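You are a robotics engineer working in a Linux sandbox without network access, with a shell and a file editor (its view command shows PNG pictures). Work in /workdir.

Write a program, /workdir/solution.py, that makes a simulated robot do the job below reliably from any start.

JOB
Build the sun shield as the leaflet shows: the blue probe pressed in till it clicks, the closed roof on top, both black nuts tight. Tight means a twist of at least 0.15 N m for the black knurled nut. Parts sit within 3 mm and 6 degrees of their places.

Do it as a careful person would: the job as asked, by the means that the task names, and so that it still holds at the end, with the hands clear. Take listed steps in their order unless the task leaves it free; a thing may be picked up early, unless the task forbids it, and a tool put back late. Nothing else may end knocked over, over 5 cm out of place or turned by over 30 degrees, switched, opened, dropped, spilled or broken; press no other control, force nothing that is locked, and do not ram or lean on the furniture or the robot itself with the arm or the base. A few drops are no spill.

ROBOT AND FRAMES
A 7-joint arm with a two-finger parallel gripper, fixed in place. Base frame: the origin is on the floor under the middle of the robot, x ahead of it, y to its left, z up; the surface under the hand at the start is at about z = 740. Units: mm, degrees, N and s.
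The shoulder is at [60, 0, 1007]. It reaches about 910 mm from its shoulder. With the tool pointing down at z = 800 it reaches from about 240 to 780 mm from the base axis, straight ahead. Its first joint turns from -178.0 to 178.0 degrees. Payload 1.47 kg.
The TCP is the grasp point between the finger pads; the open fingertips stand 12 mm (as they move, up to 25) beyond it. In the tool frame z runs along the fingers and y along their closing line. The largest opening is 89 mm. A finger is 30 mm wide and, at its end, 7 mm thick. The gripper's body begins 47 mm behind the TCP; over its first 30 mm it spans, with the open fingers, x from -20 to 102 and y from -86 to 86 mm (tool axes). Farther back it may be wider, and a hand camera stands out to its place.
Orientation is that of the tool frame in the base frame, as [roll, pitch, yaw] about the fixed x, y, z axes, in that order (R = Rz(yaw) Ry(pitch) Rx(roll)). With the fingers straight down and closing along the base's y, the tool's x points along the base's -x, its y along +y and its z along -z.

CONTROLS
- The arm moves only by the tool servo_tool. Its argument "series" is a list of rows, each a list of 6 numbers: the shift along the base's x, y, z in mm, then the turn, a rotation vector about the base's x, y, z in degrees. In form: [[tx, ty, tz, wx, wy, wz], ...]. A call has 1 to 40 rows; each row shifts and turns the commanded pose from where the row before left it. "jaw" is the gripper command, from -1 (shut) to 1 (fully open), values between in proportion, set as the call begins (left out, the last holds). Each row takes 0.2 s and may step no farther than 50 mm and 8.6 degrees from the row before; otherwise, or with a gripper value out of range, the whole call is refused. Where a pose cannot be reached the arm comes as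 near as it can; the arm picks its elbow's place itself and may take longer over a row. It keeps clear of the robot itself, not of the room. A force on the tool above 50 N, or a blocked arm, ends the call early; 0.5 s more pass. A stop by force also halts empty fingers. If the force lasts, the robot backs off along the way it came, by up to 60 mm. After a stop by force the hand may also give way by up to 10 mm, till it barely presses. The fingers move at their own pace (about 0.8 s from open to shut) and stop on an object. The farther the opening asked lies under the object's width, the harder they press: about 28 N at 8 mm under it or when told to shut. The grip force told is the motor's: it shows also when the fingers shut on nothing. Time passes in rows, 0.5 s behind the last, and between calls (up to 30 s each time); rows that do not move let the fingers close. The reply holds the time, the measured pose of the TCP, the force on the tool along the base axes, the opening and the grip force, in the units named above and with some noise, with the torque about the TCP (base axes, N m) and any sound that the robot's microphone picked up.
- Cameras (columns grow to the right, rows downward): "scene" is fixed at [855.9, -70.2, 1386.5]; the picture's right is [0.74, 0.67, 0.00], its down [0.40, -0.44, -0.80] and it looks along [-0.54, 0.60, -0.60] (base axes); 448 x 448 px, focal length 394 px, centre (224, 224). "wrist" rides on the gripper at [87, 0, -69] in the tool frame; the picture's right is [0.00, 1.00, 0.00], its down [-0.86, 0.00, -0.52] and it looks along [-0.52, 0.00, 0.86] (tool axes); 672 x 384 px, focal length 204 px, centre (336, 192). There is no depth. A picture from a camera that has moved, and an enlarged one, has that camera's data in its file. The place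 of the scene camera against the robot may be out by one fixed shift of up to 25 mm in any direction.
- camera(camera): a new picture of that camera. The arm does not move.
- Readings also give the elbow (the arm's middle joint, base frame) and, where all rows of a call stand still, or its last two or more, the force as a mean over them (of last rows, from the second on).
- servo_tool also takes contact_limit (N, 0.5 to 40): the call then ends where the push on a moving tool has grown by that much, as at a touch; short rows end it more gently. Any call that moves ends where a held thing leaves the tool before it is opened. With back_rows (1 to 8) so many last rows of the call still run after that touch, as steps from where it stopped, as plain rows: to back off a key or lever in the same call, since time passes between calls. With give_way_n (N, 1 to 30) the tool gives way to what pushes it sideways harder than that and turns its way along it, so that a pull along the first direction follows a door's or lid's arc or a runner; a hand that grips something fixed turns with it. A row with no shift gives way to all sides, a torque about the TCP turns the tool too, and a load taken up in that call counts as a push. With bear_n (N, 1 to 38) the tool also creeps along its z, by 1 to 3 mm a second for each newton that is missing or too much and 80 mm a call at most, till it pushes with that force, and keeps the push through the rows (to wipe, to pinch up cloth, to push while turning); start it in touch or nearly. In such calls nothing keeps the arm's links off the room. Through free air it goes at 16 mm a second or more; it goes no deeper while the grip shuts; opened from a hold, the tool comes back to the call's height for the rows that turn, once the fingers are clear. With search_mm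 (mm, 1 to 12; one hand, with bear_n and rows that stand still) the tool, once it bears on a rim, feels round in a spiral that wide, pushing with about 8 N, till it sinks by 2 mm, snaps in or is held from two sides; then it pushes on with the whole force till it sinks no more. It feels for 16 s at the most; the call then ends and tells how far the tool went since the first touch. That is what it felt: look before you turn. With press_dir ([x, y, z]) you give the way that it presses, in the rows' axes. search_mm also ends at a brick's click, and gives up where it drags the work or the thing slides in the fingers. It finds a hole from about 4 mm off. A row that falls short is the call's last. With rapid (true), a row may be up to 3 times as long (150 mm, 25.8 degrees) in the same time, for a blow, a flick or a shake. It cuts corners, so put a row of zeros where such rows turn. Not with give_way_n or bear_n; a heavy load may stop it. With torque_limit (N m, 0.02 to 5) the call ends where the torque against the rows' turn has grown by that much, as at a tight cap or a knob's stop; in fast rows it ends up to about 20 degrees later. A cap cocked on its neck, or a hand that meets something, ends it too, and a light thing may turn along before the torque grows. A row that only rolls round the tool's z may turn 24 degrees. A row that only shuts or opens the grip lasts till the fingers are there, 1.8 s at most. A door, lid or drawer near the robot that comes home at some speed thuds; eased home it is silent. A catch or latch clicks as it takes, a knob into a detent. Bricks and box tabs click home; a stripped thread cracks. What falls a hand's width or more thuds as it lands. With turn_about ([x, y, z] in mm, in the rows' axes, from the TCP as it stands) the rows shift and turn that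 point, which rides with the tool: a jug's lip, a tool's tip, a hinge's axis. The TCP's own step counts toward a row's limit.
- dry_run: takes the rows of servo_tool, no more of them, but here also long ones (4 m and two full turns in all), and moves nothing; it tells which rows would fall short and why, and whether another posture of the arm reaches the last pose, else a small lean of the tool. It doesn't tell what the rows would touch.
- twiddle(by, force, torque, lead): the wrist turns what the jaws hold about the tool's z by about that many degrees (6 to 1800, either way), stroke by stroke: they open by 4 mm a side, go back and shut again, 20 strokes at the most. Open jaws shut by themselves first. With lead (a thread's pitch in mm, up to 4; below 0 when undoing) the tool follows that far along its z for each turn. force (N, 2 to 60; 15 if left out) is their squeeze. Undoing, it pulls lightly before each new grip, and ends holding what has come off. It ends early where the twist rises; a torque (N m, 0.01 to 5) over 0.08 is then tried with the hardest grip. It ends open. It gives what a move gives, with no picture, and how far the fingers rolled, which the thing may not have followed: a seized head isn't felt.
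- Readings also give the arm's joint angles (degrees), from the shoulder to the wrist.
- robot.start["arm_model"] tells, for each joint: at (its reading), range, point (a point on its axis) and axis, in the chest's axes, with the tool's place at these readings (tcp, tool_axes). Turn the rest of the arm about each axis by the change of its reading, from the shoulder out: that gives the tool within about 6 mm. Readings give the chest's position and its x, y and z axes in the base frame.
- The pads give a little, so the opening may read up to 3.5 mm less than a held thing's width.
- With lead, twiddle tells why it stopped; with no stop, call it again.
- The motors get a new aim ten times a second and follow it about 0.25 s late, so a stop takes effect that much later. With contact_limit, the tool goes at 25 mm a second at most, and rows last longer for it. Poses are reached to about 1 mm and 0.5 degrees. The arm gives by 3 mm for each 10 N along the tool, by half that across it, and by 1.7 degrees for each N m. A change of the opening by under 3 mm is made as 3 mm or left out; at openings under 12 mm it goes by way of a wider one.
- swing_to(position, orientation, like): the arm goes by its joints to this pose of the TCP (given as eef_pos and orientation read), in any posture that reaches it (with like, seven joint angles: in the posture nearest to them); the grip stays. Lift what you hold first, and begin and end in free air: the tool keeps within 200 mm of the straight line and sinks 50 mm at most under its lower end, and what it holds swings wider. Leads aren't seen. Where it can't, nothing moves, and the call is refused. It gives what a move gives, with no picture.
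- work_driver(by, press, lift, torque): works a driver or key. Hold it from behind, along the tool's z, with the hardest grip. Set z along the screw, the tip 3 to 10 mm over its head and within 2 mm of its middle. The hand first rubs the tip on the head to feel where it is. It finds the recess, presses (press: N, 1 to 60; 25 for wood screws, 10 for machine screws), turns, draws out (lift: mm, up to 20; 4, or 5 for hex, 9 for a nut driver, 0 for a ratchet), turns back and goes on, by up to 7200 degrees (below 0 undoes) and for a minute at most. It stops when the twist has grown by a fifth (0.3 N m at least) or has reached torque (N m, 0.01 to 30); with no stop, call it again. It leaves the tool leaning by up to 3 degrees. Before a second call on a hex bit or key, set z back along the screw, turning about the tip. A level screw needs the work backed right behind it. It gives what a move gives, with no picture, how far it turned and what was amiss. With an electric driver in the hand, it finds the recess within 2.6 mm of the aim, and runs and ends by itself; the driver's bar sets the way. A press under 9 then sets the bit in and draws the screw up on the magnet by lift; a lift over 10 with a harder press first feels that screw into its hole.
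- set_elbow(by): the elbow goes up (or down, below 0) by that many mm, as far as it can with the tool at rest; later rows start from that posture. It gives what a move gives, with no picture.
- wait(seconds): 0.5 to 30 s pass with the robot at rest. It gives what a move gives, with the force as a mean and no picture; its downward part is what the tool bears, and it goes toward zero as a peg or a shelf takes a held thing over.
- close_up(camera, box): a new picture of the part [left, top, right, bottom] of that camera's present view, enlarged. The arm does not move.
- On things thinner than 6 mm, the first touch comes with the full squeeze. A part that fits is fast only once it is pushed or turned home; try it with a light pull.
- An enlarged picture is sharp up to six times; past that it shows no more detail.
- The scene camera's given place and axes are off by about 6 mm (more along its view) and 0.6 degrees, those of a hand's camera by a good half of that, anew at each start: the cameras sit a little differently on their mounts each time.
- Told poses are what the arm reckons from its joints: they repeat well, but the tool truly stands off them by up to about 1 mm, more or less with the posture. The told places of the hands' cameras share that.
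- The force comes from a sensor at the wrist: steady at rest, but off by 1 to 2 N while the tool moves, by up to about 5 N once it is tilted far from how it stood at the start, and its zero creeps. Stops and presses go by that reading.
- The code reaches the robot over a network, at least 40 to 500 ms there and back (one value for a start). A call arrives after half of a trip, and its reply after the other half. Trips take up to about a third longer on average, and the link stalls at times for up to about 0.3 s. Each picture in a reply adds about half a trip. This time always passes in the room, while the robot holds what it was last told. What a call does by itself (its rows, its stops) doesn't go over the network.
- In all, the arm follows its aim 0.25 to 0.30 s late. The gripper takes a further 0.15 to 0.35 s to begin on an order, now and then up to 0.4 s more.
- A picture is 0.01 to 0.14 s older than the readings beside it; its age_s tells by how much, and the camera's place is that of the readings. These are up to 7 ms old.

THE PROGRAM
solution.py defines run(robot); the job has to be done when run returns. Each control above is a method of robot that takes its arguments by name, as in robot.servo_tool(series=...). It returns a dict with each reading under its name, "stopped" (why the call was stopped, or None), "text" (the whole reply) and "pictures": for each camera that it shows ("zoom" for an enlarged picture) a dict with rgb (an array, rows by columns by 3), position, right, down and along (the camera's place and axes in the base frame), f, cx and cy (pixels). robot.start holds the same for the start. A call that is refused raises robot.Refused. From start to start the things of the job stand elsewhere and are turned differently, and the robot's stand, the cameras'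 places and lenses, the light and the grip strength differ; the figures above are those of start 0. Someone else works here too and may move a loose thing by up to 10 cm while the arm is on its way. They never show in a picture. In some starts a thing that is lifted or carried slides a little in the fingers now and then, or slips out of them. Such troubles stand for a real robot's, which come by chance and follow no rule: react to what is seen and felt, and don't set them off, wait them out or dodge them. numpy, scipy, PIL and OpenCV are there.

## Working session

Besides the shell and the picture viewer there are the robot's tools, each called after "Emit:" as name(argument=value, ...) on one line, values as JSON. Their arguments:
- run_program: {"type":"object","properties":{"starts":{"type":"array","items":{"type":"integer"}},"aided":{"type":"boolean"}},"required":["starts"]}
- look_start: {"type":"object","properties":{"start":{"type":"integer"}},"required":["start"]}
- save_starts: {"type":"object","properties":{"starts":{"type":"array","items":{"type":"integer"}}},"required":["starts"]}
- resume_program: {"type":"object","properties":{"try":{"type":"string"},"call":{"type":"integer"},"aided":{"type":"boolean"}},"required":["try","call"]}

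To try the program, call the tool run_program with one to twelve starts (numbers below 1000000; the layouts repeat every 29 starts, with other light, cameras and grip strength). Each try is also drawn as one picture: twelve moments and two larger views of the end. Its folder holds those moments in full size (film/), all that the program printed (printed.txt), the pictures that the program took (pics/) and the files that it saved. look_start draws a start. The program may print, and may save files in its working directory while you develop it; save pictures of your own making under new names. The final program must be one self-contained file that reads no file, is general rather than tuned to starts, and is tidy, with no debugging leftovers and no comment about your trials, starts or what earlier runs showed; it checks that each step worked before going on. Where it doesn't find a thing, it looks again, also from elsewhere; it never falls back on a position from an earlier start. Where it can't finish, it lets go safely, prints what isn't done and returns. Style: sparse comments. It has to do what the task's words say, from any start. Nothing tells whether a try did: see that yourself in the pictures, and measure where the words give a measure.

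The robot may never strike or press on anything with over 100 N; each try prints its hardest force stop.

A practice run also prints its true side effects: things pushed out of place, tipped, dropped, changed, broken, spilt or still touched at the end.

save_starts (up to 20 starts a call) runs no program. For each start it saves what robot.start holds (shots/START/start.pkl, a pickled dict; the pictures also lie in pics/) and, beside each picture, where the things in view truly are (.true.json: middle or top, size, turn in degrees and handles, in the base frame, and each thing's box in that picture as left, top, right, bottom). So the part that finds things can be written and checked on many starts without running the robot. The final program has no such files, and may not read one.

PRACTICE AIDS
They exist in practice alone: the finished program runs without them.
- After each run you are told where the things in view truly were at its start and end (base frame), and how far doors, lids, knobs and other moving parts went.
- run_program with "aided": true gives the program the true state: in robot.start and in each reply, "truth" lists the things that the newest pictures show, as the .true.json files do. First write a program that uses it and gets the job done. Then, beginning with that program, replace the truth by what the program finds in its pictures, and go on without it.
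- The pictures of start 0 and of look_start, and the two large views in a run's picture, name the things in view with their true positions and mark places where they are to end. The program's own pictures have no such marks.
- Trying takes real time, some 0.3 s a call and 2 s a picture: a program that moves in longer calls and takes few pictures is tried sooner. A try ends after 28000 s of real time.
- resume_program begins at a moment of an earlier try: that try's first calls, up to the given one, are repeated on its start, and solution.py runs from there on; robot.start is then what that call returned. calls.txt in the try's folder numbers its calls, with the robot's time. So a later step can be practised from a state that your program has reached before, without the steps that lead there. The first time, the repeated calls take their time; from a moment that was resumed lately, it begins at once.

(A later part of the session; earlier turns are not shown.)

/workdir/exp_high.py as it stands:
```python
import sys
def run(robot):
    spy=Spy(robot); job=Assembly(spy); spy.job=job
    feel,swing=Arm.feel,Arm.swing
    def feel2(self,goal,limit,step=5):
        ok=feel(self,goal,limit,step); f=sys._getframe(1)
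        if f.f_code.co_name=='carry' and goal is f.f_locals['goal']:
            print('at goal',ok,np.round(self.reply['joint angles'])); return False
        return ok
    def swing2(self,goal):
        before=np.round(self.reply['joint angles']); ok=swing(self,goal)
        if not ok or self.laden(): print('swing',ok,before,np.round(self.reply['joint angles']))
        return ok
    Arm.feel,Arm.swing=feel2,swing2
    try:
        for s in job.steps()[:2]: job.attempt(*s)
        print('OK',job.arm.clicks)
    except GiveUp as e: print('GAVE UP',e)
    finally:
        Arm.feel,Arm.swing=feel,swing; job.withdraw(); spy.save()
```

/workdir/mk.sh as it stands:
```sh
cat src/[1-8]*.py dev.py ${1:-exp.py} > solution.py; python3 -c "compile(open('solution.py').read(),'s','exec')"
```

```bash
cd /workdir && cat src/60_hand.py
```

```text
class Hand:
    """Picks parts up, keeps track of how they sit in the fingers, and puts them down."""

    def __init__(self, bench):
        self.bench, self.arm, self.eye = bench, bench.arm, bench.eye
        self.note = bench.note
        self.part = self.grip = self.held = None
        self.failed = []

    def holding(self):
        return self.held is not None and self.arm.laden() and abs(self.arm.width - self.grip.width) < 4

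    def fetch(self, kind):
        for _ in range(8):
            part, ground, upright = self.bench.search(kind)
            grip = upright and self.choose_grip(part, ground)
            if not grip:
                self.shove(part, ground)
                continue
            self.pick(part, grip)
            if grip.ready:
                return
            if grip.roll:
                self.roll_over()
            else:
                self.put_down()
        raise GiveUp(f'the {kind} could not be taken the right way')

    def choose_grip(self, part, ground):
        bench, box, options = self.bench, KINDS[part.kind].box, []
        for grip in grips(part.kind, part.pose, max(bench.level, part.pose(fill(box))[:, 2].min())):
            points = grip.tool(hand_points(grip.width + SPARE))
            low = points[points[:, 2] < bench.level + 20]
            local = part.pose.inv()(low)
            low = low[np.linalg.norm(local - np.clip(local, *np.transpose(box)), np.inf, axis=1) > 5]
            crowding = min(ground.at(ground.clutter, low).sum(), 8)
            overhang = min(ground.at(ground.inland, grip.tool([[108, 0, -66]]))[0], 60)
            awkward = abs(wrap(grip.tool.yaw - self.arm.side(part.pose.p)))
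            tried = sum(np.linalg.norm(grip.tool.p - t.p) < 8 and np.linalg.norm(rotvec(grip.tool.R @ t.R.T)) < 20
                        for t in self.failed)
            if tried < 2:
                options.append((grip.cost + 12 * crowding + overhang / 10 + awkward / 45 + 25 * tried, grip))
        for cost, grip in sorted(options, key=lambda option: option[0]):
            if self.can_use(grip):
                self.note('grip', part.kind, grip.width, grip.ready, len(grip.roll), grip.cost, round(cost, 1), grip.tool.yaw)
                return grip
        return None

    def can_use(self, grip):
        return all(self.bench.workable(tool, hand_points(grip.width + SPARE)) for tool in (grip.tool, *grip.roll))

    def shoves(self, part, ground):
        """Yields where the shut fingertips may start, the way to open bench, and whether they lie on top of the part."""
        bench, kind = self.bench, KINDS[part.kind]
        place, body = bench.point(part.pose.p), part.pose(fill(kind.box))
        room = {a: ground.at(ground.room, place + np.outer([1, 2], SHOVE * heading(a))).min() for a in range(0, 360, 15)}
        angles = [a for a in sorted(room, key=room.get, reverse=True)
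                  if room[a] > min(10, max(room.values()) - 1) and bench.clearance(body + 25 * heading(a)) > -3]
        for a, (turn, tilt) in product(angles, [(0, 0), (0, 55), *product((90, -90, 180), (0, 22, 45))]):
            tool, way = pinch(place, bench.level + 3, a + turn, tilt, 0, 0), heading(a)
            tips = tool(hand_points(0))
            lead = (tips[tips[:, 2] < body[:, 2].max()] @ way).max()
            yield tool.shifted(((body @ way).min() - lead - 5) * way), way, False
        for way, tilt, head in product(map(heading, angles), (0, 22, 45), range(0, 360, 30)):
            yield pinch(place + 0.4 * kind.radius * way, bench.level + 10, head, tilt, 0, 0), way, True

    def shove(self, part, ground):
        """Pushes or drags a part that cannot be gripped as it lies to a place where it can."""
        arm, bench, hand = self.arm, self.bench, hand_points(0)

        @lru_cache
        def helps(*way):
            return any(map(self.can_use, grips(part.kind, part.pose.shifted((SHOVE - 5) * np.array(way)), bench.level)))

        for start, way, on_top in self.shoves(part, ground):
            end = start.shifted(SHOVE * way)
            if bench.workable(start, hand) and bench.workable(end, hand) and helps(*way):
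                self.note('shove', part.pose.p, start.p, start.yaw, start.R[:, 2], way, on_top)
                arm.jaws(0)
                bench.travel(start.shifted(HOVER * Z))
                if arm.feel(start, 3, 3):
                    arm.feel(end, 6, 3)
                elif on_top:
                    rows = [[0.0] * 6] * 4 + [[*(SHOVE / 24 * way).tolist(), 0, 0, 0]] * 24
                    arm.read(bench.robot.servo_tool(series=rows, bear_n=4, press_dir=[0, 0, -1]))
                    arm.aim = arm.tool
                return
        raise Retry(f'the {part.kind} lies out of reach')

    def pick(self, part, grip):
        arm, bench = self.arm, self.bench
        arm.jaws(grip.width + SPARE)
        self.failed.append(grip.tool)
        held = grip.tool.inv() @ part.pose
        bench.travel(grip.tool.shifted(HOVER * Z))
        for height in (20, 0, None):
            seen = bench.locate(part, 0.35)
            if seen is None or np.linalg.norm(seen.pose.p - part.pose.p) > 8:
                self.failed.pop()
                raise Retry(f'the {part.kind} has moved')
            if seen.score > 0.75:
                part, grip = seen, grip._replace(tool=seen.pose @ held.inv())
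            if height is not None and not arm.feel(grip.tool.shifted(height * Z), 5, 4) and arm.tool.p[2] > grip.tool.p[2] + 1.5:
                raise Retry('the fingers met something')
        # The fingers centre the part along their closing line.
        held.p[::2] = arm.tool.inv()(part.pose.p)[::2]
        self.part, self.grip, self.held = part, grip, held
        arm.jaws(0)
        if not self.holding():
            self.release()
            raise Retry(f'the fingers missed the {part.kind}')
        arm.move(arm.aim.shifted(LOW_H * Z), 8)
        if not self.holding():
            raise Retry(f'the {part.kind} stayed on the bench')
        self.failed.pop()
        bench.ground.vacate(part.pose(fill(KINDS[part.kind].box)))

    def measure(self):
        """Sees how the part sits in the fingers now."""
        name = self.part.kind
        if not self.holding():
            raise Retry(f'the {name} slipped out')
        view = self.eye.close((self.arm.tool @ self.held)(5 * Z), KINDS[name].radius + 6)
        shape = held_probe_shape if name == 'probe' else KINDS[name].shape
        slack = [5, 0.5, 4, 0.5, 8, 0.3 if name in ('nut', 'probe') else 1]

        def moved(x):
            return Pose(self.held.p + x[:3], rot(x[3:]) @ self.held.R)

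        def fitted(drop, tip, reaches):
            seed = np.array([0, 0, drop, 0, tip, 0])
            x, match = adjust(lambda x: [(view, view.cam, view.tool @ moved(seed + x), shape)], slack, reaches)
            return match * (np.abs(seed + x)[0] < 12), seed + x

        match, x = fitted(0, 0, (3, 1.5, 0.7))
        other = max((fitted(*slide, (5, 2.5, 1.2, 0.7)) for slide in SLIDES), key=lambda result: result[0])
        self.note('held', self.held.p, x, match, other[1], other[0])
        if other[0] > match + 0.1:
            match, x = other
        if match < (0.4 if name == 'nut' else 0.55):
            raise Retry(f'the {name} sits badly in the fingers')
        if name == 'probe':
            # Seen nearly end on, its distance is too vague to trust a small change.
            ray = unit(self.held.p - self.eye.mount.p)
            x[:3] -= np.clip(x[:3] @ ray, -1.5, 1.5) * ray
        self.held = moved(x)
        self.bench.robot.log[-1]['fit'] = (name, (view.tool @ self.held).p, (view.tool @ self.held).R)
        return view

    def load(self):
        return np.vstack([hand_points(self.grip.width), self.held(fill(KINDS[self.part.kind].box))])

    def low(self, tool):
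        """A tool pose at the height where the hand and the part just pass over things that lie on the bench."""
        return tool.shifted((self.bench.level + LOW_H - tool(self.load())[:, 2].min()) * Z)

    def clear(self, poses, margin):
        load = self.load()
        return all(self.bench.clearance(pose(load)) > margin for pose in poses)

    def low_at(self, place, R):
        return self.low(Pose(place - R @ self.held.p, R))

    def can_skim(self, start, goal):
        way = self.arm.way(start, goal)
        return self.clear(way[:1], 5) and self.clear(way[1:], 12) and all(map(self.bench.easy, way[::-2]))

    def low_way(self, goal):
        """The poses of a low way to `goal`, straight or round the stand, or None."""
        bench, start = self.bench, self.arm.aim
        if start.p[2] > self.low(start).p[2] + 10 or not (self.clear([goal], 12) and bench.easy(goal)):
            return None
        if self.can_skim(start, goal):
            return [goal]
        places = np.array([bench.stand.p + r * heading(a) for r in (150, 210) for a in range(0, 360, 30)])
        places = places[bench.ground.at(bench.ground.shore, places) > 50]
        corners = [self.low_at(place, R) for place in places for R in (start.R, goal.R)]
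        corners.sort(key=lambda pose: np.linalg.norm(pose.p - start.p) + np.linalg.norm(pose.p - goal.p))
        for corner in corners:
            if self.clear([corner], 12) and self.can_skim(start, corner) and self.can_skim(corner, goal):
                return [corner, goal]
        return None

    def skim(self, way):
        return way is not None and all(self.arm.glide(pose, 8) for pose in way)

    def stages(self, goal):
        """Yields where the part may rise beside the stand, how high it has to, and a measure of the risk.

        The hand is upright there: slanting it only on the last stretch keeps the wrist's joints off their ends.
        """
        bench, ground, radius = self.bench, self.bench.ground, KINDS[self.part.kind].radius
        here = (self.arm.aim @ self.held).p
        places = [bench.stand.p + (BASE_R + radius + gap) * heading(goal.yaw + side)
                  for side in range(0, 360, 30) for gap in (12, 40, 70)]
        for place in [here, *places]:
            stage = self.low_at(place, attitude(goal.yaw))
            room, shore = (ground.at(image, place[None])[0] for image in (ground.room, ground.shore))
            if place is not here and (shore < 40 or not self.clear([stage], 12)):
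                continue
            risk = np.linalg.norm((place - here)[:2]) / 4 + 2 * max(90 - shore, 0)
            risk += 4 * max(radius - room, 0) * (place is not here)
            for height in goal.p[2] + np.arange(0, 130, 10):
                top, end = (Pose(np.r_[pose.p[:2], height], pose.R) for pose in (stage, goal))
                # The part may have slid down in the fingers.
                if self.clear((pose.shifted(-drop * Z) for pose in between(top, end)[::-1] for drop in (22, 0)), 4):
                    yield stage, top, end, risk + 2 * height + np.linalg.norm(top.p - end.p)
                    break

    def carry(self, goal):
        """Takes the part to a pose over the stand. It stays low where it can, so that it cannot fall far."""
        arm, bench = self.arm, self.bench
        for stage, top, end, risk in sorted(self.stages(goal), key=lambda route: route[-1]):
            way = self.low_way(stage) if self.clear(between(stage, top), 10) and bench.easy(top) else None
            if way:
                self.note('route', len(way), bench.stand.inv()((arm.aim @ self.held).p), bench.stand.inv()((stage @ self.held).p), bench.stand.inv()((end @ self.held).p), risk)
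                between_rods = (end @ self.held).p[2] < bench.level + ROD_H
                if (self.skim(way) and arm.go(top, 25) and (arm.feel(end, 6) if between_rods else arm.go(end, 20))
                        and arm.feel(goal, 6)):
                    return
                break
        self.note('high route')
        bench.travel(goal)

    def release(self):
        if self.held is not None or self.arm.laden():
            self.held = None
            self.arm.jaws(max(self.arm.width, self.grip.width if self.grip else 0) + SPARE)

    def has_room(self, grip):
        points = grip.tool(hand_points(grip.width + SPARE))
        ground = self.bench.ground
        return ground.at(ground.gap, points[points[:, 2] < self.bench.level + 20]).min(initial=99) > 8

    def free_places(self):
        """Yields tool poses that put the held part on bare bench nearby, where it can be taken for assembly."""
        bench, ground, part = self.bench, self.bench.ground, self.part
        hand, box = hand_points(self.grip.width + SPARE), KINDS[part.kind].box
        body = part.pose(fill(box))
        radius = np.linalg.norm((ground.points - self.arm.points[0])[..., :2], axis=2)
        distance = np.linalg.norm((ground.points - part.pose.p)[..., :2], axis=2)
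        free = (ground.room > box[1][1] + 18) & (ground.shore > 60) & (radius > 360) & (radius < 690) & (distance > 20)
        merit = 1000 - distance + 2 * np.minimum(ground.room, KINDS[part.kind].radius + 30)
        for _, place, _ in ground.peaks(merit * free, 0, 25):
            for turn in (0, 30, -30, 60, -60, 90, -90, 135, -135, 180):
                carry = flat(place * [1, 1, 0], turn) @ Pose(part.pose.p * [-1, -1, 0])
                grip = self.grip._replace(tool=carry @ self.grip.tool)
                if ground.at(ground.room, carry(body)).min() > 15 and self.has_room(grip) and bench.workable(grip.tool, hand):
                    onward = grips(part.kind, carry @ part.pose, bench.level)
                    if any((g.ready or g.roll) and self.has_room(g) and self.can_use(g) for g in onward):
                        yield grip.tool
                        break

    def touch_down(self, tool):
        """Lowers the held part until it meets something; tells how high the fingertips then are."""
        corners = [[x, 0, tip_reach(self.grip.width)] for x in (15, -15)]
        self.arm.feel(tool.shifted((self.bench.level - tool(corners)[:, 2].min()) * Z), 4, 3)
        return self.arm.tool(corners)[:, 2].min() - self.bench.level

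    def put_down(self):
        places = sorted(islice(self.free_places(), 6), key=lambda tool: self.low_way(self.low(tool)) is None)
        for tool in [*places[:4], self.grip.tool]:
            if not self.skim(self.low_way(self.low(tool))):
                self.bench.travel(tool.shifted(HOVER * Z))
            height = self.touch_down(tool)
            self.note('put down', tool.p, height)
            if height < 16:
                self.release()
                return self.bench.rise()
        raise GiveUp(f'there is no room to put the {self.part.kind} down')

    def roll_over(self):
        for tool in self.grip.roll:
            self.arm.move(tool.shifted(LOW_H * Z), 8)
        self.set_down_here()
        self.bench.rise()

    def set_down_here(self):
        if self.holding():
            self.touch_down(self.arm.aim)
        self.release()

    def empty(self):
        if self.holding():
            self.put_down()
        self.release()
```

```bash
cd /workdir && cat src/70_job.py; cat dev.py exp.py
```

```text
class Assembly:
    """The steps of the leaflet. Each first looks whether it is done, so that it can be repeated."""

    def __init__(self, robot):
        self.robot = robot
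        self.bench = Bench(robot)
        self.hand = Hand(self.bench)
        self.arm, self.eye = self.bench.arm, self.bench.eye
        self.note = self.bench.note

    def facing_out(self, yaw):
        """Of a heading and its opposite, the one that points farther away from the robot."""
        return min((yaw, yaw + 180), key=lambda head: abs(wrap(head - self.arm.side(self.bench.stand.p))))

    def along_rods(self):
        return self.facing_out(self.bench.stand.yaw)

    def across_rods(self):
        return self.facing_out(self.bench.stand.yaw + 90)

    def upright(self, place, head):
        """A seat at `place` for the held round part, rolled so that the hand points towards `head`."""
        R = attitude(head) @ self.hand.held.R
        swing = np.cross(R[:, 2], Z)
        angle = np.degrees(np.arctan2(np.linalg.norm(swing), R[2, 2]))
        return Pose(place, rot(angle * unit(swing + 1e-12)) @ R)

    def height(self):
        """The held part's height over the bench."""
        return (self.arm.tool @ self.hand.held).p[2] - self.bench.level

    def over(self, seat, height, dx=0, dy=0, turn=0):
        """The tool pose that holds the part at a height over its seat."""
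        place = self.bench.point(seat.p + self.bench.stand.R @ [dx, dy, 0], height)
        return Pose(place, rot(turn * Z) @ seat.R) @ self.hand.held.inv()

    def enter(self, seat, mouth, force, depth):
        """Feels for the held part's way into its seat, which it meets at height `mouth`."""
        arm, hand = self.arm, self.hand
        arm.tare()
        for offset in np.array(SEARCH, float):
            for _ in range(3):
                hand.measure()
                arm.settle(self.over(seat, mouth + 2.5, *offset))
                arm.press(force, depth + 3.5)
                self.note('enter', offset, self.bench.stand.inv()((arm.tool @ hand.held).p), arm.force - arm.idle)
                if not hand.holding():
                    raise Retry(f'the {hand.part.kind} slipped out')
                if self.height() < mouth - depth:
                    return
                side = (arm.force - arm.idle) @ self.bench.stand.R * [1, 1, 0]
                arm.move(self.over(seat, mouth + 3, *offset))
                if np.linalg.norm(side) < 1.5:
                    break
                offset = offset + 0.8 * unit(side)
        raise Retry(f'the {hand.part.kind} did not find its way in')

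    def sink(self, height, limit):
        self.arm.lower(self.arm.tool.p[2] + height - self.height(), limit)
        self.note('sink', self.bench.stand.inv()((self.arm.tool @ self.hand.held).p), self.arm.force - self.arm.idle)

    def probe_gap(self):
        """How far the probe in the socket stands above its home, or None if the socket is empty."""
        bench, head = self.bench, self.across_rods()
        bench.track_stand(head)
        self.arm.jaws(89)
        bench.travel(self.eye.facing(bench.stand(PROBE_HOME * Z), attitude(head, 5), 260, 38))
        view = self.eye.close(bench.stand(55 * Z), 48)
        socket = fit_lying(view, stand_shape, bench.stand)[0].shifted(SOCKET_H * Z)

        def fitted(gap):
            probe = Pose((PROBE_HOME - SOCKET_H + gap) * Z)
            x, match = adjust(lambda x: [(view, view.cam, socket.nudged(x) @ probe, probe_shape)],
                              [0.3, 0.05, 3, 3, 5, 0.1], (5, 2.5, 1.2, 0.7))
            self.note('probe gap', gap, bench.stand.inv()(socket.p), x, match)
            self.robot.log[-1]['fit'] = ('probe', (socket.nudged(x) @ probe).p, (socket.nudged(x) @ probe).R)
            return match, gap + x[2]

        match, gap = max(fitted(gap) for gap in (0, 4, 8))
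        return gap if match > 0.5 else None

    def plug_in(self):
        arm, bench, hand = self.arm, self.bench, self.hand
        bench.track_stand(self.across_rods())
        hand.fetch('probe')
        head, mouth = self.across_rods(), SOCKET_H + PLUG_END
        hand.carry(self.over(self.upright(bench.stand.p, head), mouth + 12))
        # Seeing the socket in the same picture as the probe cancels the arm's error in this posture.
        stand, match = fit_lying(hand.measure(), stand_shape, bench.stand)
        self.note('socket', bench.stand.inv()(stand.p), match)
        if match < 0.3:
            raise Retry('the stand has moved')
        self.enter(self.upright(stand.p - 0.3 * heading(head), head), mouth, 9, 2.5)
        arm.press(PUSH, 12)
        self.note('pressed', stand.inv()((arm.tool @ hand.held).p), arm.clicks)
        hand.release()
        arm.move(arm.aim.shifted(-20 * heading(head) + 10 * Z), 10)

    def press_probe(self, gap):
        """Takes the standing probe by its cap, with the fingertips over its shoulder, and pushes."""
        arm, bench = self.arm, self.bench
        shoulder = bench.stand((PROBE_HOME + gap + 13) * Z)
        arm.jaws(24)
        bench.travel(pinch(shoulder, shoulder[2], self.along_rods(), 0, 12, 0))
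        arm.tare()
        arm.jaws(0)
        arm.press(PUSH, gap + 6)
        self.note('pressed', bench.stand.inv()(arm.tool([0,0,24.9])), arm.clicks)
        arm.jaws(24)

    def insert_probe(self, again):
        gap = self.probe_gap() if again else None
        if gap is None:
            self.arm.clicks = 0
            self.plug_in()
            gap = self.probe_gap()
        if gap is not None and (gap > 2 or not self.arm.clicks):
            self.press_probe(gap)
            gap = self.probe_gap()
        if gap is None or gap > 2:
            raise Retry('the probe is not home')
        self.bench.plugged = True

    def shell_on(self, kind):
        """Whether the next shell lies in its place."""
        bench = self.bench
        view, shape = bench.view_stand(self.along_rods()), KINDS[kind].shape
        seat = bench.shell_seat(bench.stacked)
        pose, match = fit(view, shape, flat(seat.p, fit_turn(view, shape, seat)[0]), [2, 2, 4, 1, 1, 2])
        self.note('seated?', kind, seat.inv()(pose.p), rotvec(pose.R @ seat.R.T), match)
        self.robot.log[-1]['fit'] = (kind, pose.p, pose.R)
        return match > 0.5 and np.abs(pose.p - seat.p).max() < 3 and pose.R[2, 2] > 0.997

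    def stack(self, kind, again):
        bench, hand = self.bench, self.hand
        if not (again and self.shell_on(kind)):
            head = self.along_rods()
            bench.track_stand(head)
            hand.fetch(kind)
            seat = bench.shell_seat(bench.stacked)
            if (seat @ hand.held.inv()).R[:, 0] @ heading(head) < 0:
                seat = flat(seat.p, seat.yaw + 180)
            hand.carry(self.over(seat, ROD_H + 19))
            bench.check_stand()
            self.enter(seat, ROD_H, 4, 2.5)
            self.sink(seat.p[2] - bench.level - 3, 5)
            if self.height() > seat.p[2] - bench.level + 8:
                raise Retry(f'the {kind} does not go down')
            hand.release()
            if not self.shell_on(kind):
                raise Retry(f'the {kind} is not in its place')
        bench.stacked += 1

    def nut_on(self, x):
        """The pose of the nut on the rod at x, or None if the rod is bare."""
        bench = self.bench
        bench.track_stand(self.across_rods())
        seat = Pose(bench.stand([x, 0, ROOF_TOP]))
        bench.travel(self.eye.facing(seat(8 * Z), attitude(self.across_rods()), 190, 35))
        return self.see_nut(seat, (2, 11))

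    def see_nut(self, guess, lifts=(0,)):
        view = self.eye.close(guess(10 * Z), 24)
        pose, match = max((fit(view, nut_shape, guess.shifted(lift * Z), [0.7, 0.7, 3, 0.5, 0.5, 0.1]) for lift in lifts),
                          key=lambda result: result[1])
        self.note('nut', self.bench.stand.inv()(pose.p), rotvec(pose.R), match)
        self.robot.log[-1]['fit'] = ('nut', pose.p, pose.R)
        return Pose(pose.p) if match > 0.5 else None

    def set_nut(self, x):
        bench, hand = self.bench, self.hand
        head = self.across_rods()
        bench.track_stand(head)
        hand.fetch('nut')
        seat = self.upright(bench.stand([x, 0, ROD_H]) - 0.4 * heading(head), head)
        hand.carry(self.over(seat, ROD_H + 19))
        bench.check_stand()
        self.enter(seat, ROD_H, 4, 4.5)
        self.sink(ROOF_TOP, 4)
        hand.measure()
        if self.height() > ROD_H - 3.5 or np.linalg.norm(((self.arm.tool @ hand.held).p - seat.p)[:2]) > 4:
            raise Retry('the nut does not go on')
        hand.release()

    def tighten(self, grip):
        """Turns until the nut withstands the full twist. Bearing down keeps the loose stand from turning along."""
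        arm, turned = self.arm, 0
        for _ in range(5):
            # The knurl has eight flats, which grip best.
            arm.settle(Pose(grip.p, rot(-(turned % 45) * Z) @ grip.R))
            arm.tare()
            zero = arm.reply['wrist_torque'][2]
            arm.jaws(0)
            if not arm.laden():
                raise Retry('the fingers missed the nut')
            twist = arm.hold_still(bear_n=BEAR)['wrist_torque'][2] - zero
            start, side = arm.tool, (arm.force - arm.idle)[:2]
            rows = [[*(0.15 * side).tolist(), 0, 0, 0, 0]] + [[0, 0, 0, 0, 0, -3]] * 20
            reply = arm.read(self.robot.servo_tool(series=rows, bear_n=BEAR, torque_limit=max(TIGHT - twist, 0.15)))
            stroke = wrap(start.yaw - arm.tool.yaw)
            self.note('stroke', stroke, twist, arm.tool.p - grip.p, reply['stopped'])
            arm.jaws(24 + SPARE)
            arm.go(arm.aim.shifted(4 * Z))
            arm.aim = arm.tool
            if 'torque grew' in reply['text'] and stroke < 8:
                return True
            turned += stroke - 2
        return False

    def screw(self, nut):
        arm, bench = self.arm, self.bench
        head = self.across_rods()
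        arm.jaws(24 + SPARE)
        bench.travel(pinch(nut.p, nut.p[2] + 5, head, 0, 24, 0))
        bites = False
        for _ in range(16):
            nut = self.see_nut(nut)
            if nut is None:
                raise Retry('the nut is out of sight')
            grip = pinch(nut.p, nut.p[2] + 4, head, 0, 24, 0)
            if bites and self.tighten(grip):
                return
            arm.settle(grip)
            bites = 'rose to the torque' in arm.read(self.robot.twiddle(by=360, torque=BITE, lead=PITCH))['text']
            arm.aim = arm.tool
            arm.glide(Pose(arm.aim.p, grip.R))
            nut = nut.shifted(-PITCH * Z)
        raise Retry('the nut does not get tight')

    def fasten(self, x, again):
        nut = self.nut_on(x) if again else None
        if nut is None:
            self.set_nut(x)
            nut = self.nut_on(x)
        if nut is None:
            raise Retry('the nut is not on its rod')
        self.screw(nut)
        nut = self.nut_on(x)
        if nut is None or nut.p[2] > self.bench.level + ROOF_TOP + 2:
            raise Retry('the nut is not down on the roof')

    def steps(self):
        return [('finding the stand', lambda again: self.bench.find_stand()),
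                ('the probe', self.insert_probe),
                ('the first ring', partial(self.stack, 'ring')),
                ('the second ring', partial(self.stack, 'ring')),
                ('the third ring', partial(self.stack, 'ring')),
                ('the roof', partial(self.stack, 'roof')),
                ('the first nut', partial(self.fasten, ROD_X)),
                ('the second nut', partial(self.fasten, -ROD_X))]

    def attempt(self, name, step):
        for count in range(ATTEMPTS):
            try:
                self.hand.empty()
                return step(count > 0)
            except (Retry, ValueError, self.robot.Refused) as trouble:
                print(f'Trouble with {name}: {trouble}.')
        raise GiveUp('too many attempts failed')

    def withdraw(self):
        for action in (self.hand.empty, self.hand.set_down_here, self.bench.rise):
            with suppress(Retry, GiveUp, self.robot.Refused):
                action()


def run(robot):
    job = Assembly(robot)
    steps = job.steps()
    try:
        while steps:
            job.attempt(*steps[0])
            del steps[0]
        print('The sun shield is built.')
    except GiveUp as reason:
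        print(f'Stopped, as {reason}. Not done: {", ".join(name for name, _ in steps)}.')
    finally:
        job.withdraw()


# ---- development harness ----
import pickle
np.set_printoptions(precision=2,suppress=True,linewidth=200)
SKIP=('t','eef_pos','orientation','ft_force','wrist_torque','grip_width','finger_force','joint angles','elbow','chest position','chest axes',"joints allow a turn about the tool's z of",'mean force')
class Spy:
    def __init__(s,robot):
        s._r=robot; s.start=robot.start; s.Refused=robot.Refused; s.log=[]; s.state=robot.start; s.n=0; s.out=open('trace.txt','w'); s.truth=robot.start.get('truth'); s.job=None
    def __getattr__(s,name):
        def call(**kw):
            import sys
            r=getattr(s._r,name)(**kw); s.n+=1
            fr=sys._getframe(1); st=[]
            while fr and len(st)<4: st.append(fr.f_code.co_name); fr=fr.f_back
            if r.get('truth') is not None: s.truth=r['truth']
            if 'eef_pos' in r:
                s.state=r; extra=[l for l in r['text'].split('\n') if l.split(':')[0] not in SKIP]
                o={k:(np.round(v,2).tolist() if not isinstance(v,(str,bool)) else v) for k,v in kw.items() if k not in('series','position','orientation','like')}
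                print(s.n,r['t'],name[:5],'<'.join(st[:3]),o or '',r['eef_pos'],r['orientation'],'F',r.get('mean force',r['ft_force']),r['wrist_torque'],'w',r['grip_width'],r['finger_force'],np.round(r['joint angles']).astype(int),extra or '',file=s.out,flush=True)
            for k,p in r['pictures'].items():
                m=s.job.eye.mount if s.job else None
                s.log.append(dict(n=s.n,tag='%d %s'%(s.n,st[2] if st[1] in('close','wide') else st[1]),pic=p,state={k:v for k,v in s.state.items() if k!='pictures'},truth=r.get('truth'),mount=m and (m.p,m.R),told=m and (s.job.eye.told_mount.p,s.job.eye.told_mount.R)))
                print(s.n,'   pic',len(s.log)-1,'<'.join(st[:3]),file=s.out,flush=True)
            return r
        return call
    def save(s): pickle.dump(s.log,open('log.pkl','wb'))
final_run=run
def run(robot):
    spy=Spy(robot); init=Assembly.__init__
    def hook(self,r): init(self,r); spy.job=self
    Assembly.__init__=hook
    try: final_run(spy)
    finally:
        Assembly.__init__=init; spy.save()
```

```bash
cd /workdir && sh mk.sh exp_high.py
```

```text
(no output)
```

Emit:
run_program(starts=[358,387,357], aided=true)

```text
start 358: the program ran to its end; ended at 152 s after 96 calls; force stops 0; side effects: none; picture: runs/048_start358/film.png
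truly, at the start (base frame, mm): white louvre ring middle [203.0, 457.0, 749.0], turned 141.0 degrees; white louvre ring middle [244.0, 309.0, 749.0], turned 92.0 degrees; white louvre ring middle [340.0, 551.0, 749.0], turned -131.0 degrees; white shield roof middle [449.0, 480.0, 749.0], turned 126.0 degrees; blue air probe middle [447.0, 260.0, 747.0], turned 140.0 degrees; black knurled nut middle [509.0, 318.0, 747.0], turned -101.0 degrees; black knurled nut middle [460.0, 338.0, 747.0], turned 143.0 degrees; shield stand middle [348.0, 387.0, 805.0], turned -45.0 degrees; wooden probe holder middle [362.0, 225.0, 747.0], turned -45.0 degrees; shield leaflet middle [616.0, 665.0, 873.0], turned -45.0 degrees
truly, at the end (base frame, mm): white louvre ring middle [203.0, 457.0, 749.0], turned 141.0 degrees; white louvre ring middle [244.0, 309.0, 749.0], turned 92.0 degrees; white louvre ring middle [340.0, 551.0, 749.0], turned -131.0 degrees; white shield roof middle [449.0, 480.0, 749.0], turned 126.0 degrees; blue air probe middle [348.0, 387.0, 811.0], turned -147.0 degrees; black knurled nut middle [509.0, 318.0, 747.0], turned -101.0 degrees; black knurled nut middle [460.0, 338.0, 747.0], turned 143.0 degrees; shield stand middle [348.0, 387.0, 805.0], turned -45.0 degrees; wooden probe holder middle [362.0, 225.0, 747.0], turned -45.0 degrees; shield leaflet middle [616.0, 665.0, 873.0], turned -45.0 degrees; scrap tray middle [258.0, 718.0, 754.0], turned -45.0 degrees
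at goal True [-63. -46. 123. 162.   1. -64.  44.]
swing True [ 54. -22.   1. 145. -11.  26.  18.] [ 68. -14.   3. 162.  42. -35. -23.]
OK 1

start 387: the program ran to its end; ended at 162 s after 99 calls; force stops 0; side effects: none; picture: runs/048_start387/film.png
truly, at the start (base frame, mm): white louvre ring middle [203.0, 457.0, 749.0], turned 141.0 degrees; white louvre ring middle [244.0, 309.0, 749.0], turned 92.0 degrees; white louvre ring middle [340.0, 551.0, 749.0], turned -131.0 degrees; white shield roof middle [449.0, 480.0, 749.0], turned 126.0 degrees; blue air probe middle [447.0, 260.0, 747.0], turned 140.0 degrees; black knurled nut middle [509.0, 318.0, 747.0], turned -101.0 degrees; black knurled nut middle [460.0, 338.0, 747.0], turned 143.0 degrees; wooden probe holder middle [362.0, 225.0, 747.0], turned -45.0 degrees; shield stand middle [348.0, 387.0, 805.0], turned -45.0 degrees
truly, at the end (base frame, mm): white louvre ring middle [203.0, 457.0, 749.0], turned 141.0 degrees; white louvre ring middle [244.0, 309.0, 749.0], turned 92.0 degrees; white louvre ring middle [340.0, 551.0, 749.0], turned -131.0 degrees; white shield roof middle [449.0, 480.0, 749.0], turned 126.0 degrees; blue air probe middle [348.0, 388.0, 810.0], turned -150.0 degrees; black knurled nut middle [509.0, 318.0, 747.0], turned -101.0 degrees; black knurled nut middle [460.0, 338.0, 747.0], turned 143.0 degrees; shield stand middle [348.0, 388.0, 805.0], turned -45.0 degrees; wooden probe holder middle [362.0, 225.0, 747.0], turned -45.0 degrees; shield leaflet middle [616.0, 665.0, 873.0], turned -45.0 degrees; scrap tray middle [258.0, 718.0, 754.0], turned -45.0 degrees
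at goal True [-63. -46. 124. 162.   2. -65.  43.]
swing True [ 54. -22.   1. 145. -10.  26.  18.] [ 68. -14.   3. 162.  42. -34. -23.]
OK 1

start 357: the program ran to its end; ended at 157 s after 98 calls; force stops 0; side effects: none; picture: runs/048_start357/film.png
truly, at the start (base frame, mm): white louvre ring middle [193.0, 586.0, 749.0], turned 62.0 degrees; white louvre ring middle [348.0, 640.0, 749.0], turned 42.0 degrees; white louvre ring middle [529.0, 475.0, 749.0], turned 29.0 degrees; white shield roof middle [308.0, 373.0, 749.0], turned 84.0 degrees; blue air probe middle [463.0, 573.0, 747.0], turned 3.0 degrees; black knurled nut middle [444.0, 306.0, 747.0], turned -36.0 degrees; black knurled nut middle [489.0, 393.0, 747.0], turned -43.0 degrees
truly, at the end (base frame, mm): white louvre ring middle [193.0, 586.0, 749.0], turned 62.0 degrees; white louvre ring middle [348.0, 640.0, 749.0], turned 42.0 degrees; white louvre ring middle [529.0, 475.0, 749.0], turned 29.0 degrees; white shield roof middle [308.0, 373.0, 749.0], turned 84.0 degrees; blue air probe middle [383.0, 493.0, 811.0], turned -121.0 degrees; black knurled nut middle [444.0, 306.0, 747.0], turned -36.0 degrees; black knurled nut middle [489.0, 393.0, 747.0], turned -43.0 degrees; shield stand middle [383.0, 494.0, 805.0], turned -45.0 degrees; wooden probe holder middle [397.0, 331.0, 747.0], turned -45.0 degrees; shield leaflet middle [634.0, 755.0, 873.0], turned -44.0 degrees; scrap tray middle [293.0, 824.0, 754.0], turned -45.0 degrees
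at goal True [121.  62. -67. 141. -11. -50.  66.]
swing False [ 176.    0. -118.  124.  -14.   27.   24.] [ 176.    0. -118.  124.  -14.   27.   24.]
OK 1
```

```bash
cd /workdir && sh mk.sh && cat t_post.py && python3 t_post.py 045 2>&1 | head -40
```

```text
import glob,re,sys,numpy as np
for d in sorted(sum([glob.glob('runs/%s*'%a) for a in sys.argv[1:]],[])):
    T=open(d+'/trace.txt').readlines()
    st=[l for l in T if ' stand [' in l][0].split('[')[1].split()[:2]
    ks=[k for k,l in enumerate(T) if 'go<carry<plug_in' in l]
    if not ks: continue
    k=ks[0]
    while ' route ' not in T[k]: k-=1
    out=[]
    for l in T[k-1:]:
        m=re.search(r'\] \[([-\d., ]*)\] F.* w [\d.]+ [\d.-]+ \[([^\]]*)\]',l)
        if m:
            o=np.array(m.group(1).split(','),float); j=np.array(m.group(2).split(),int)
            out.append('%d/%d:%d,%d,%d,%d'%(-o[1],o[2],j[2],j[4],j[5],j[6]))
        if 'feel<carry' in l: break
    print(d[-3:],int(float(st[0])),int(float(st[1])),' '.join(out))
348 454 422 -28/128:-1,-34,52,-49 62/44:11,-6,-76,-10 61/44:13,-5,-65,-6 61/44:16,8,-56,-10
349 311 422 -27/22:-1,13,65,16 -27/22:-3,11,66,12 0/44:0,0,35,5 0/44:1,0,54,4 62/44:91,-8,-42,51 62/44:117,4,-55,56
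350 312 422 -28/104:2,-27,64,-41 0/45:4,-1,36,5 0/45:5,0,55,4 61/45:91,-9,-42,51 61/45:116,3,-55,56
351 454 421 -28/12:1,9,88,18 0/44:3,-2,45,-12 0/44:4,-3,43,-5 0/44:5,-2,59,-6 62/45:24,12,-46,-12 62/45:21,9,-59,-14
352 383 493 -28/-149:-3,-56,21,-87 17/127:16,20,30,-81 62/45:59,27,-95,-49 62/46:63,39,-86,-42 61/45:56,33,-69,-44
353 418 387 -27/-21:-1,21,80,40 0/44:4,-3,48,-11 0/44:6,-2,39,-6 0/44:7,-1,56,-7 62/45:-40,-2,-49,10 62/45:-35,-4,-65,22
354 489 316 -28/0:-1,4,76,6 0/45:10,-6,41,-15 0/44:12,-2,57,-17 61/45:12,154,21,-160 62/45:10,162,34,-172
355 383 423 -27/-51:4,25,72,71 -28/-51:5,33,51,53 17/-3:-2,-34,24,83 61/45:2,-150,48,171 61/44:2,-146,36,162 61/44:-4,-163,30,170
356 454 492 -28/-71:0,32,61,82 17/-13:-15,-11,34,66 62/44:-64,-10,-72,68 61/44:-74,-21,-68,68 62/44:-71,-22,-53,72
357 383 492 -28/-57:2,32,54,83 -28/-57:2,38,48,61 17/-6:-12,-24,29,84 62/44:-23,-143,41,172 61/44:-24,-138,35,159 61/45:-23,-155,26,170
358 347 386 -27/170:-1,-67,22,-71 17/107:11,29,32,-103 62/44:16,161,48,-176 62/45:-11,172,46,-176 62/45:4,168,18,-169 62/45:66,176,15,-147 62/44:89,175,26,-133
359 417 387 -28/146:0,-42,44,-53 -28/146:-7,-50,35,-60 16/96:4,36,23,-86 62/44:38,17,-91,-24 62/45:49,26,-80,-21 62/45:44,14,-65,-25
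```

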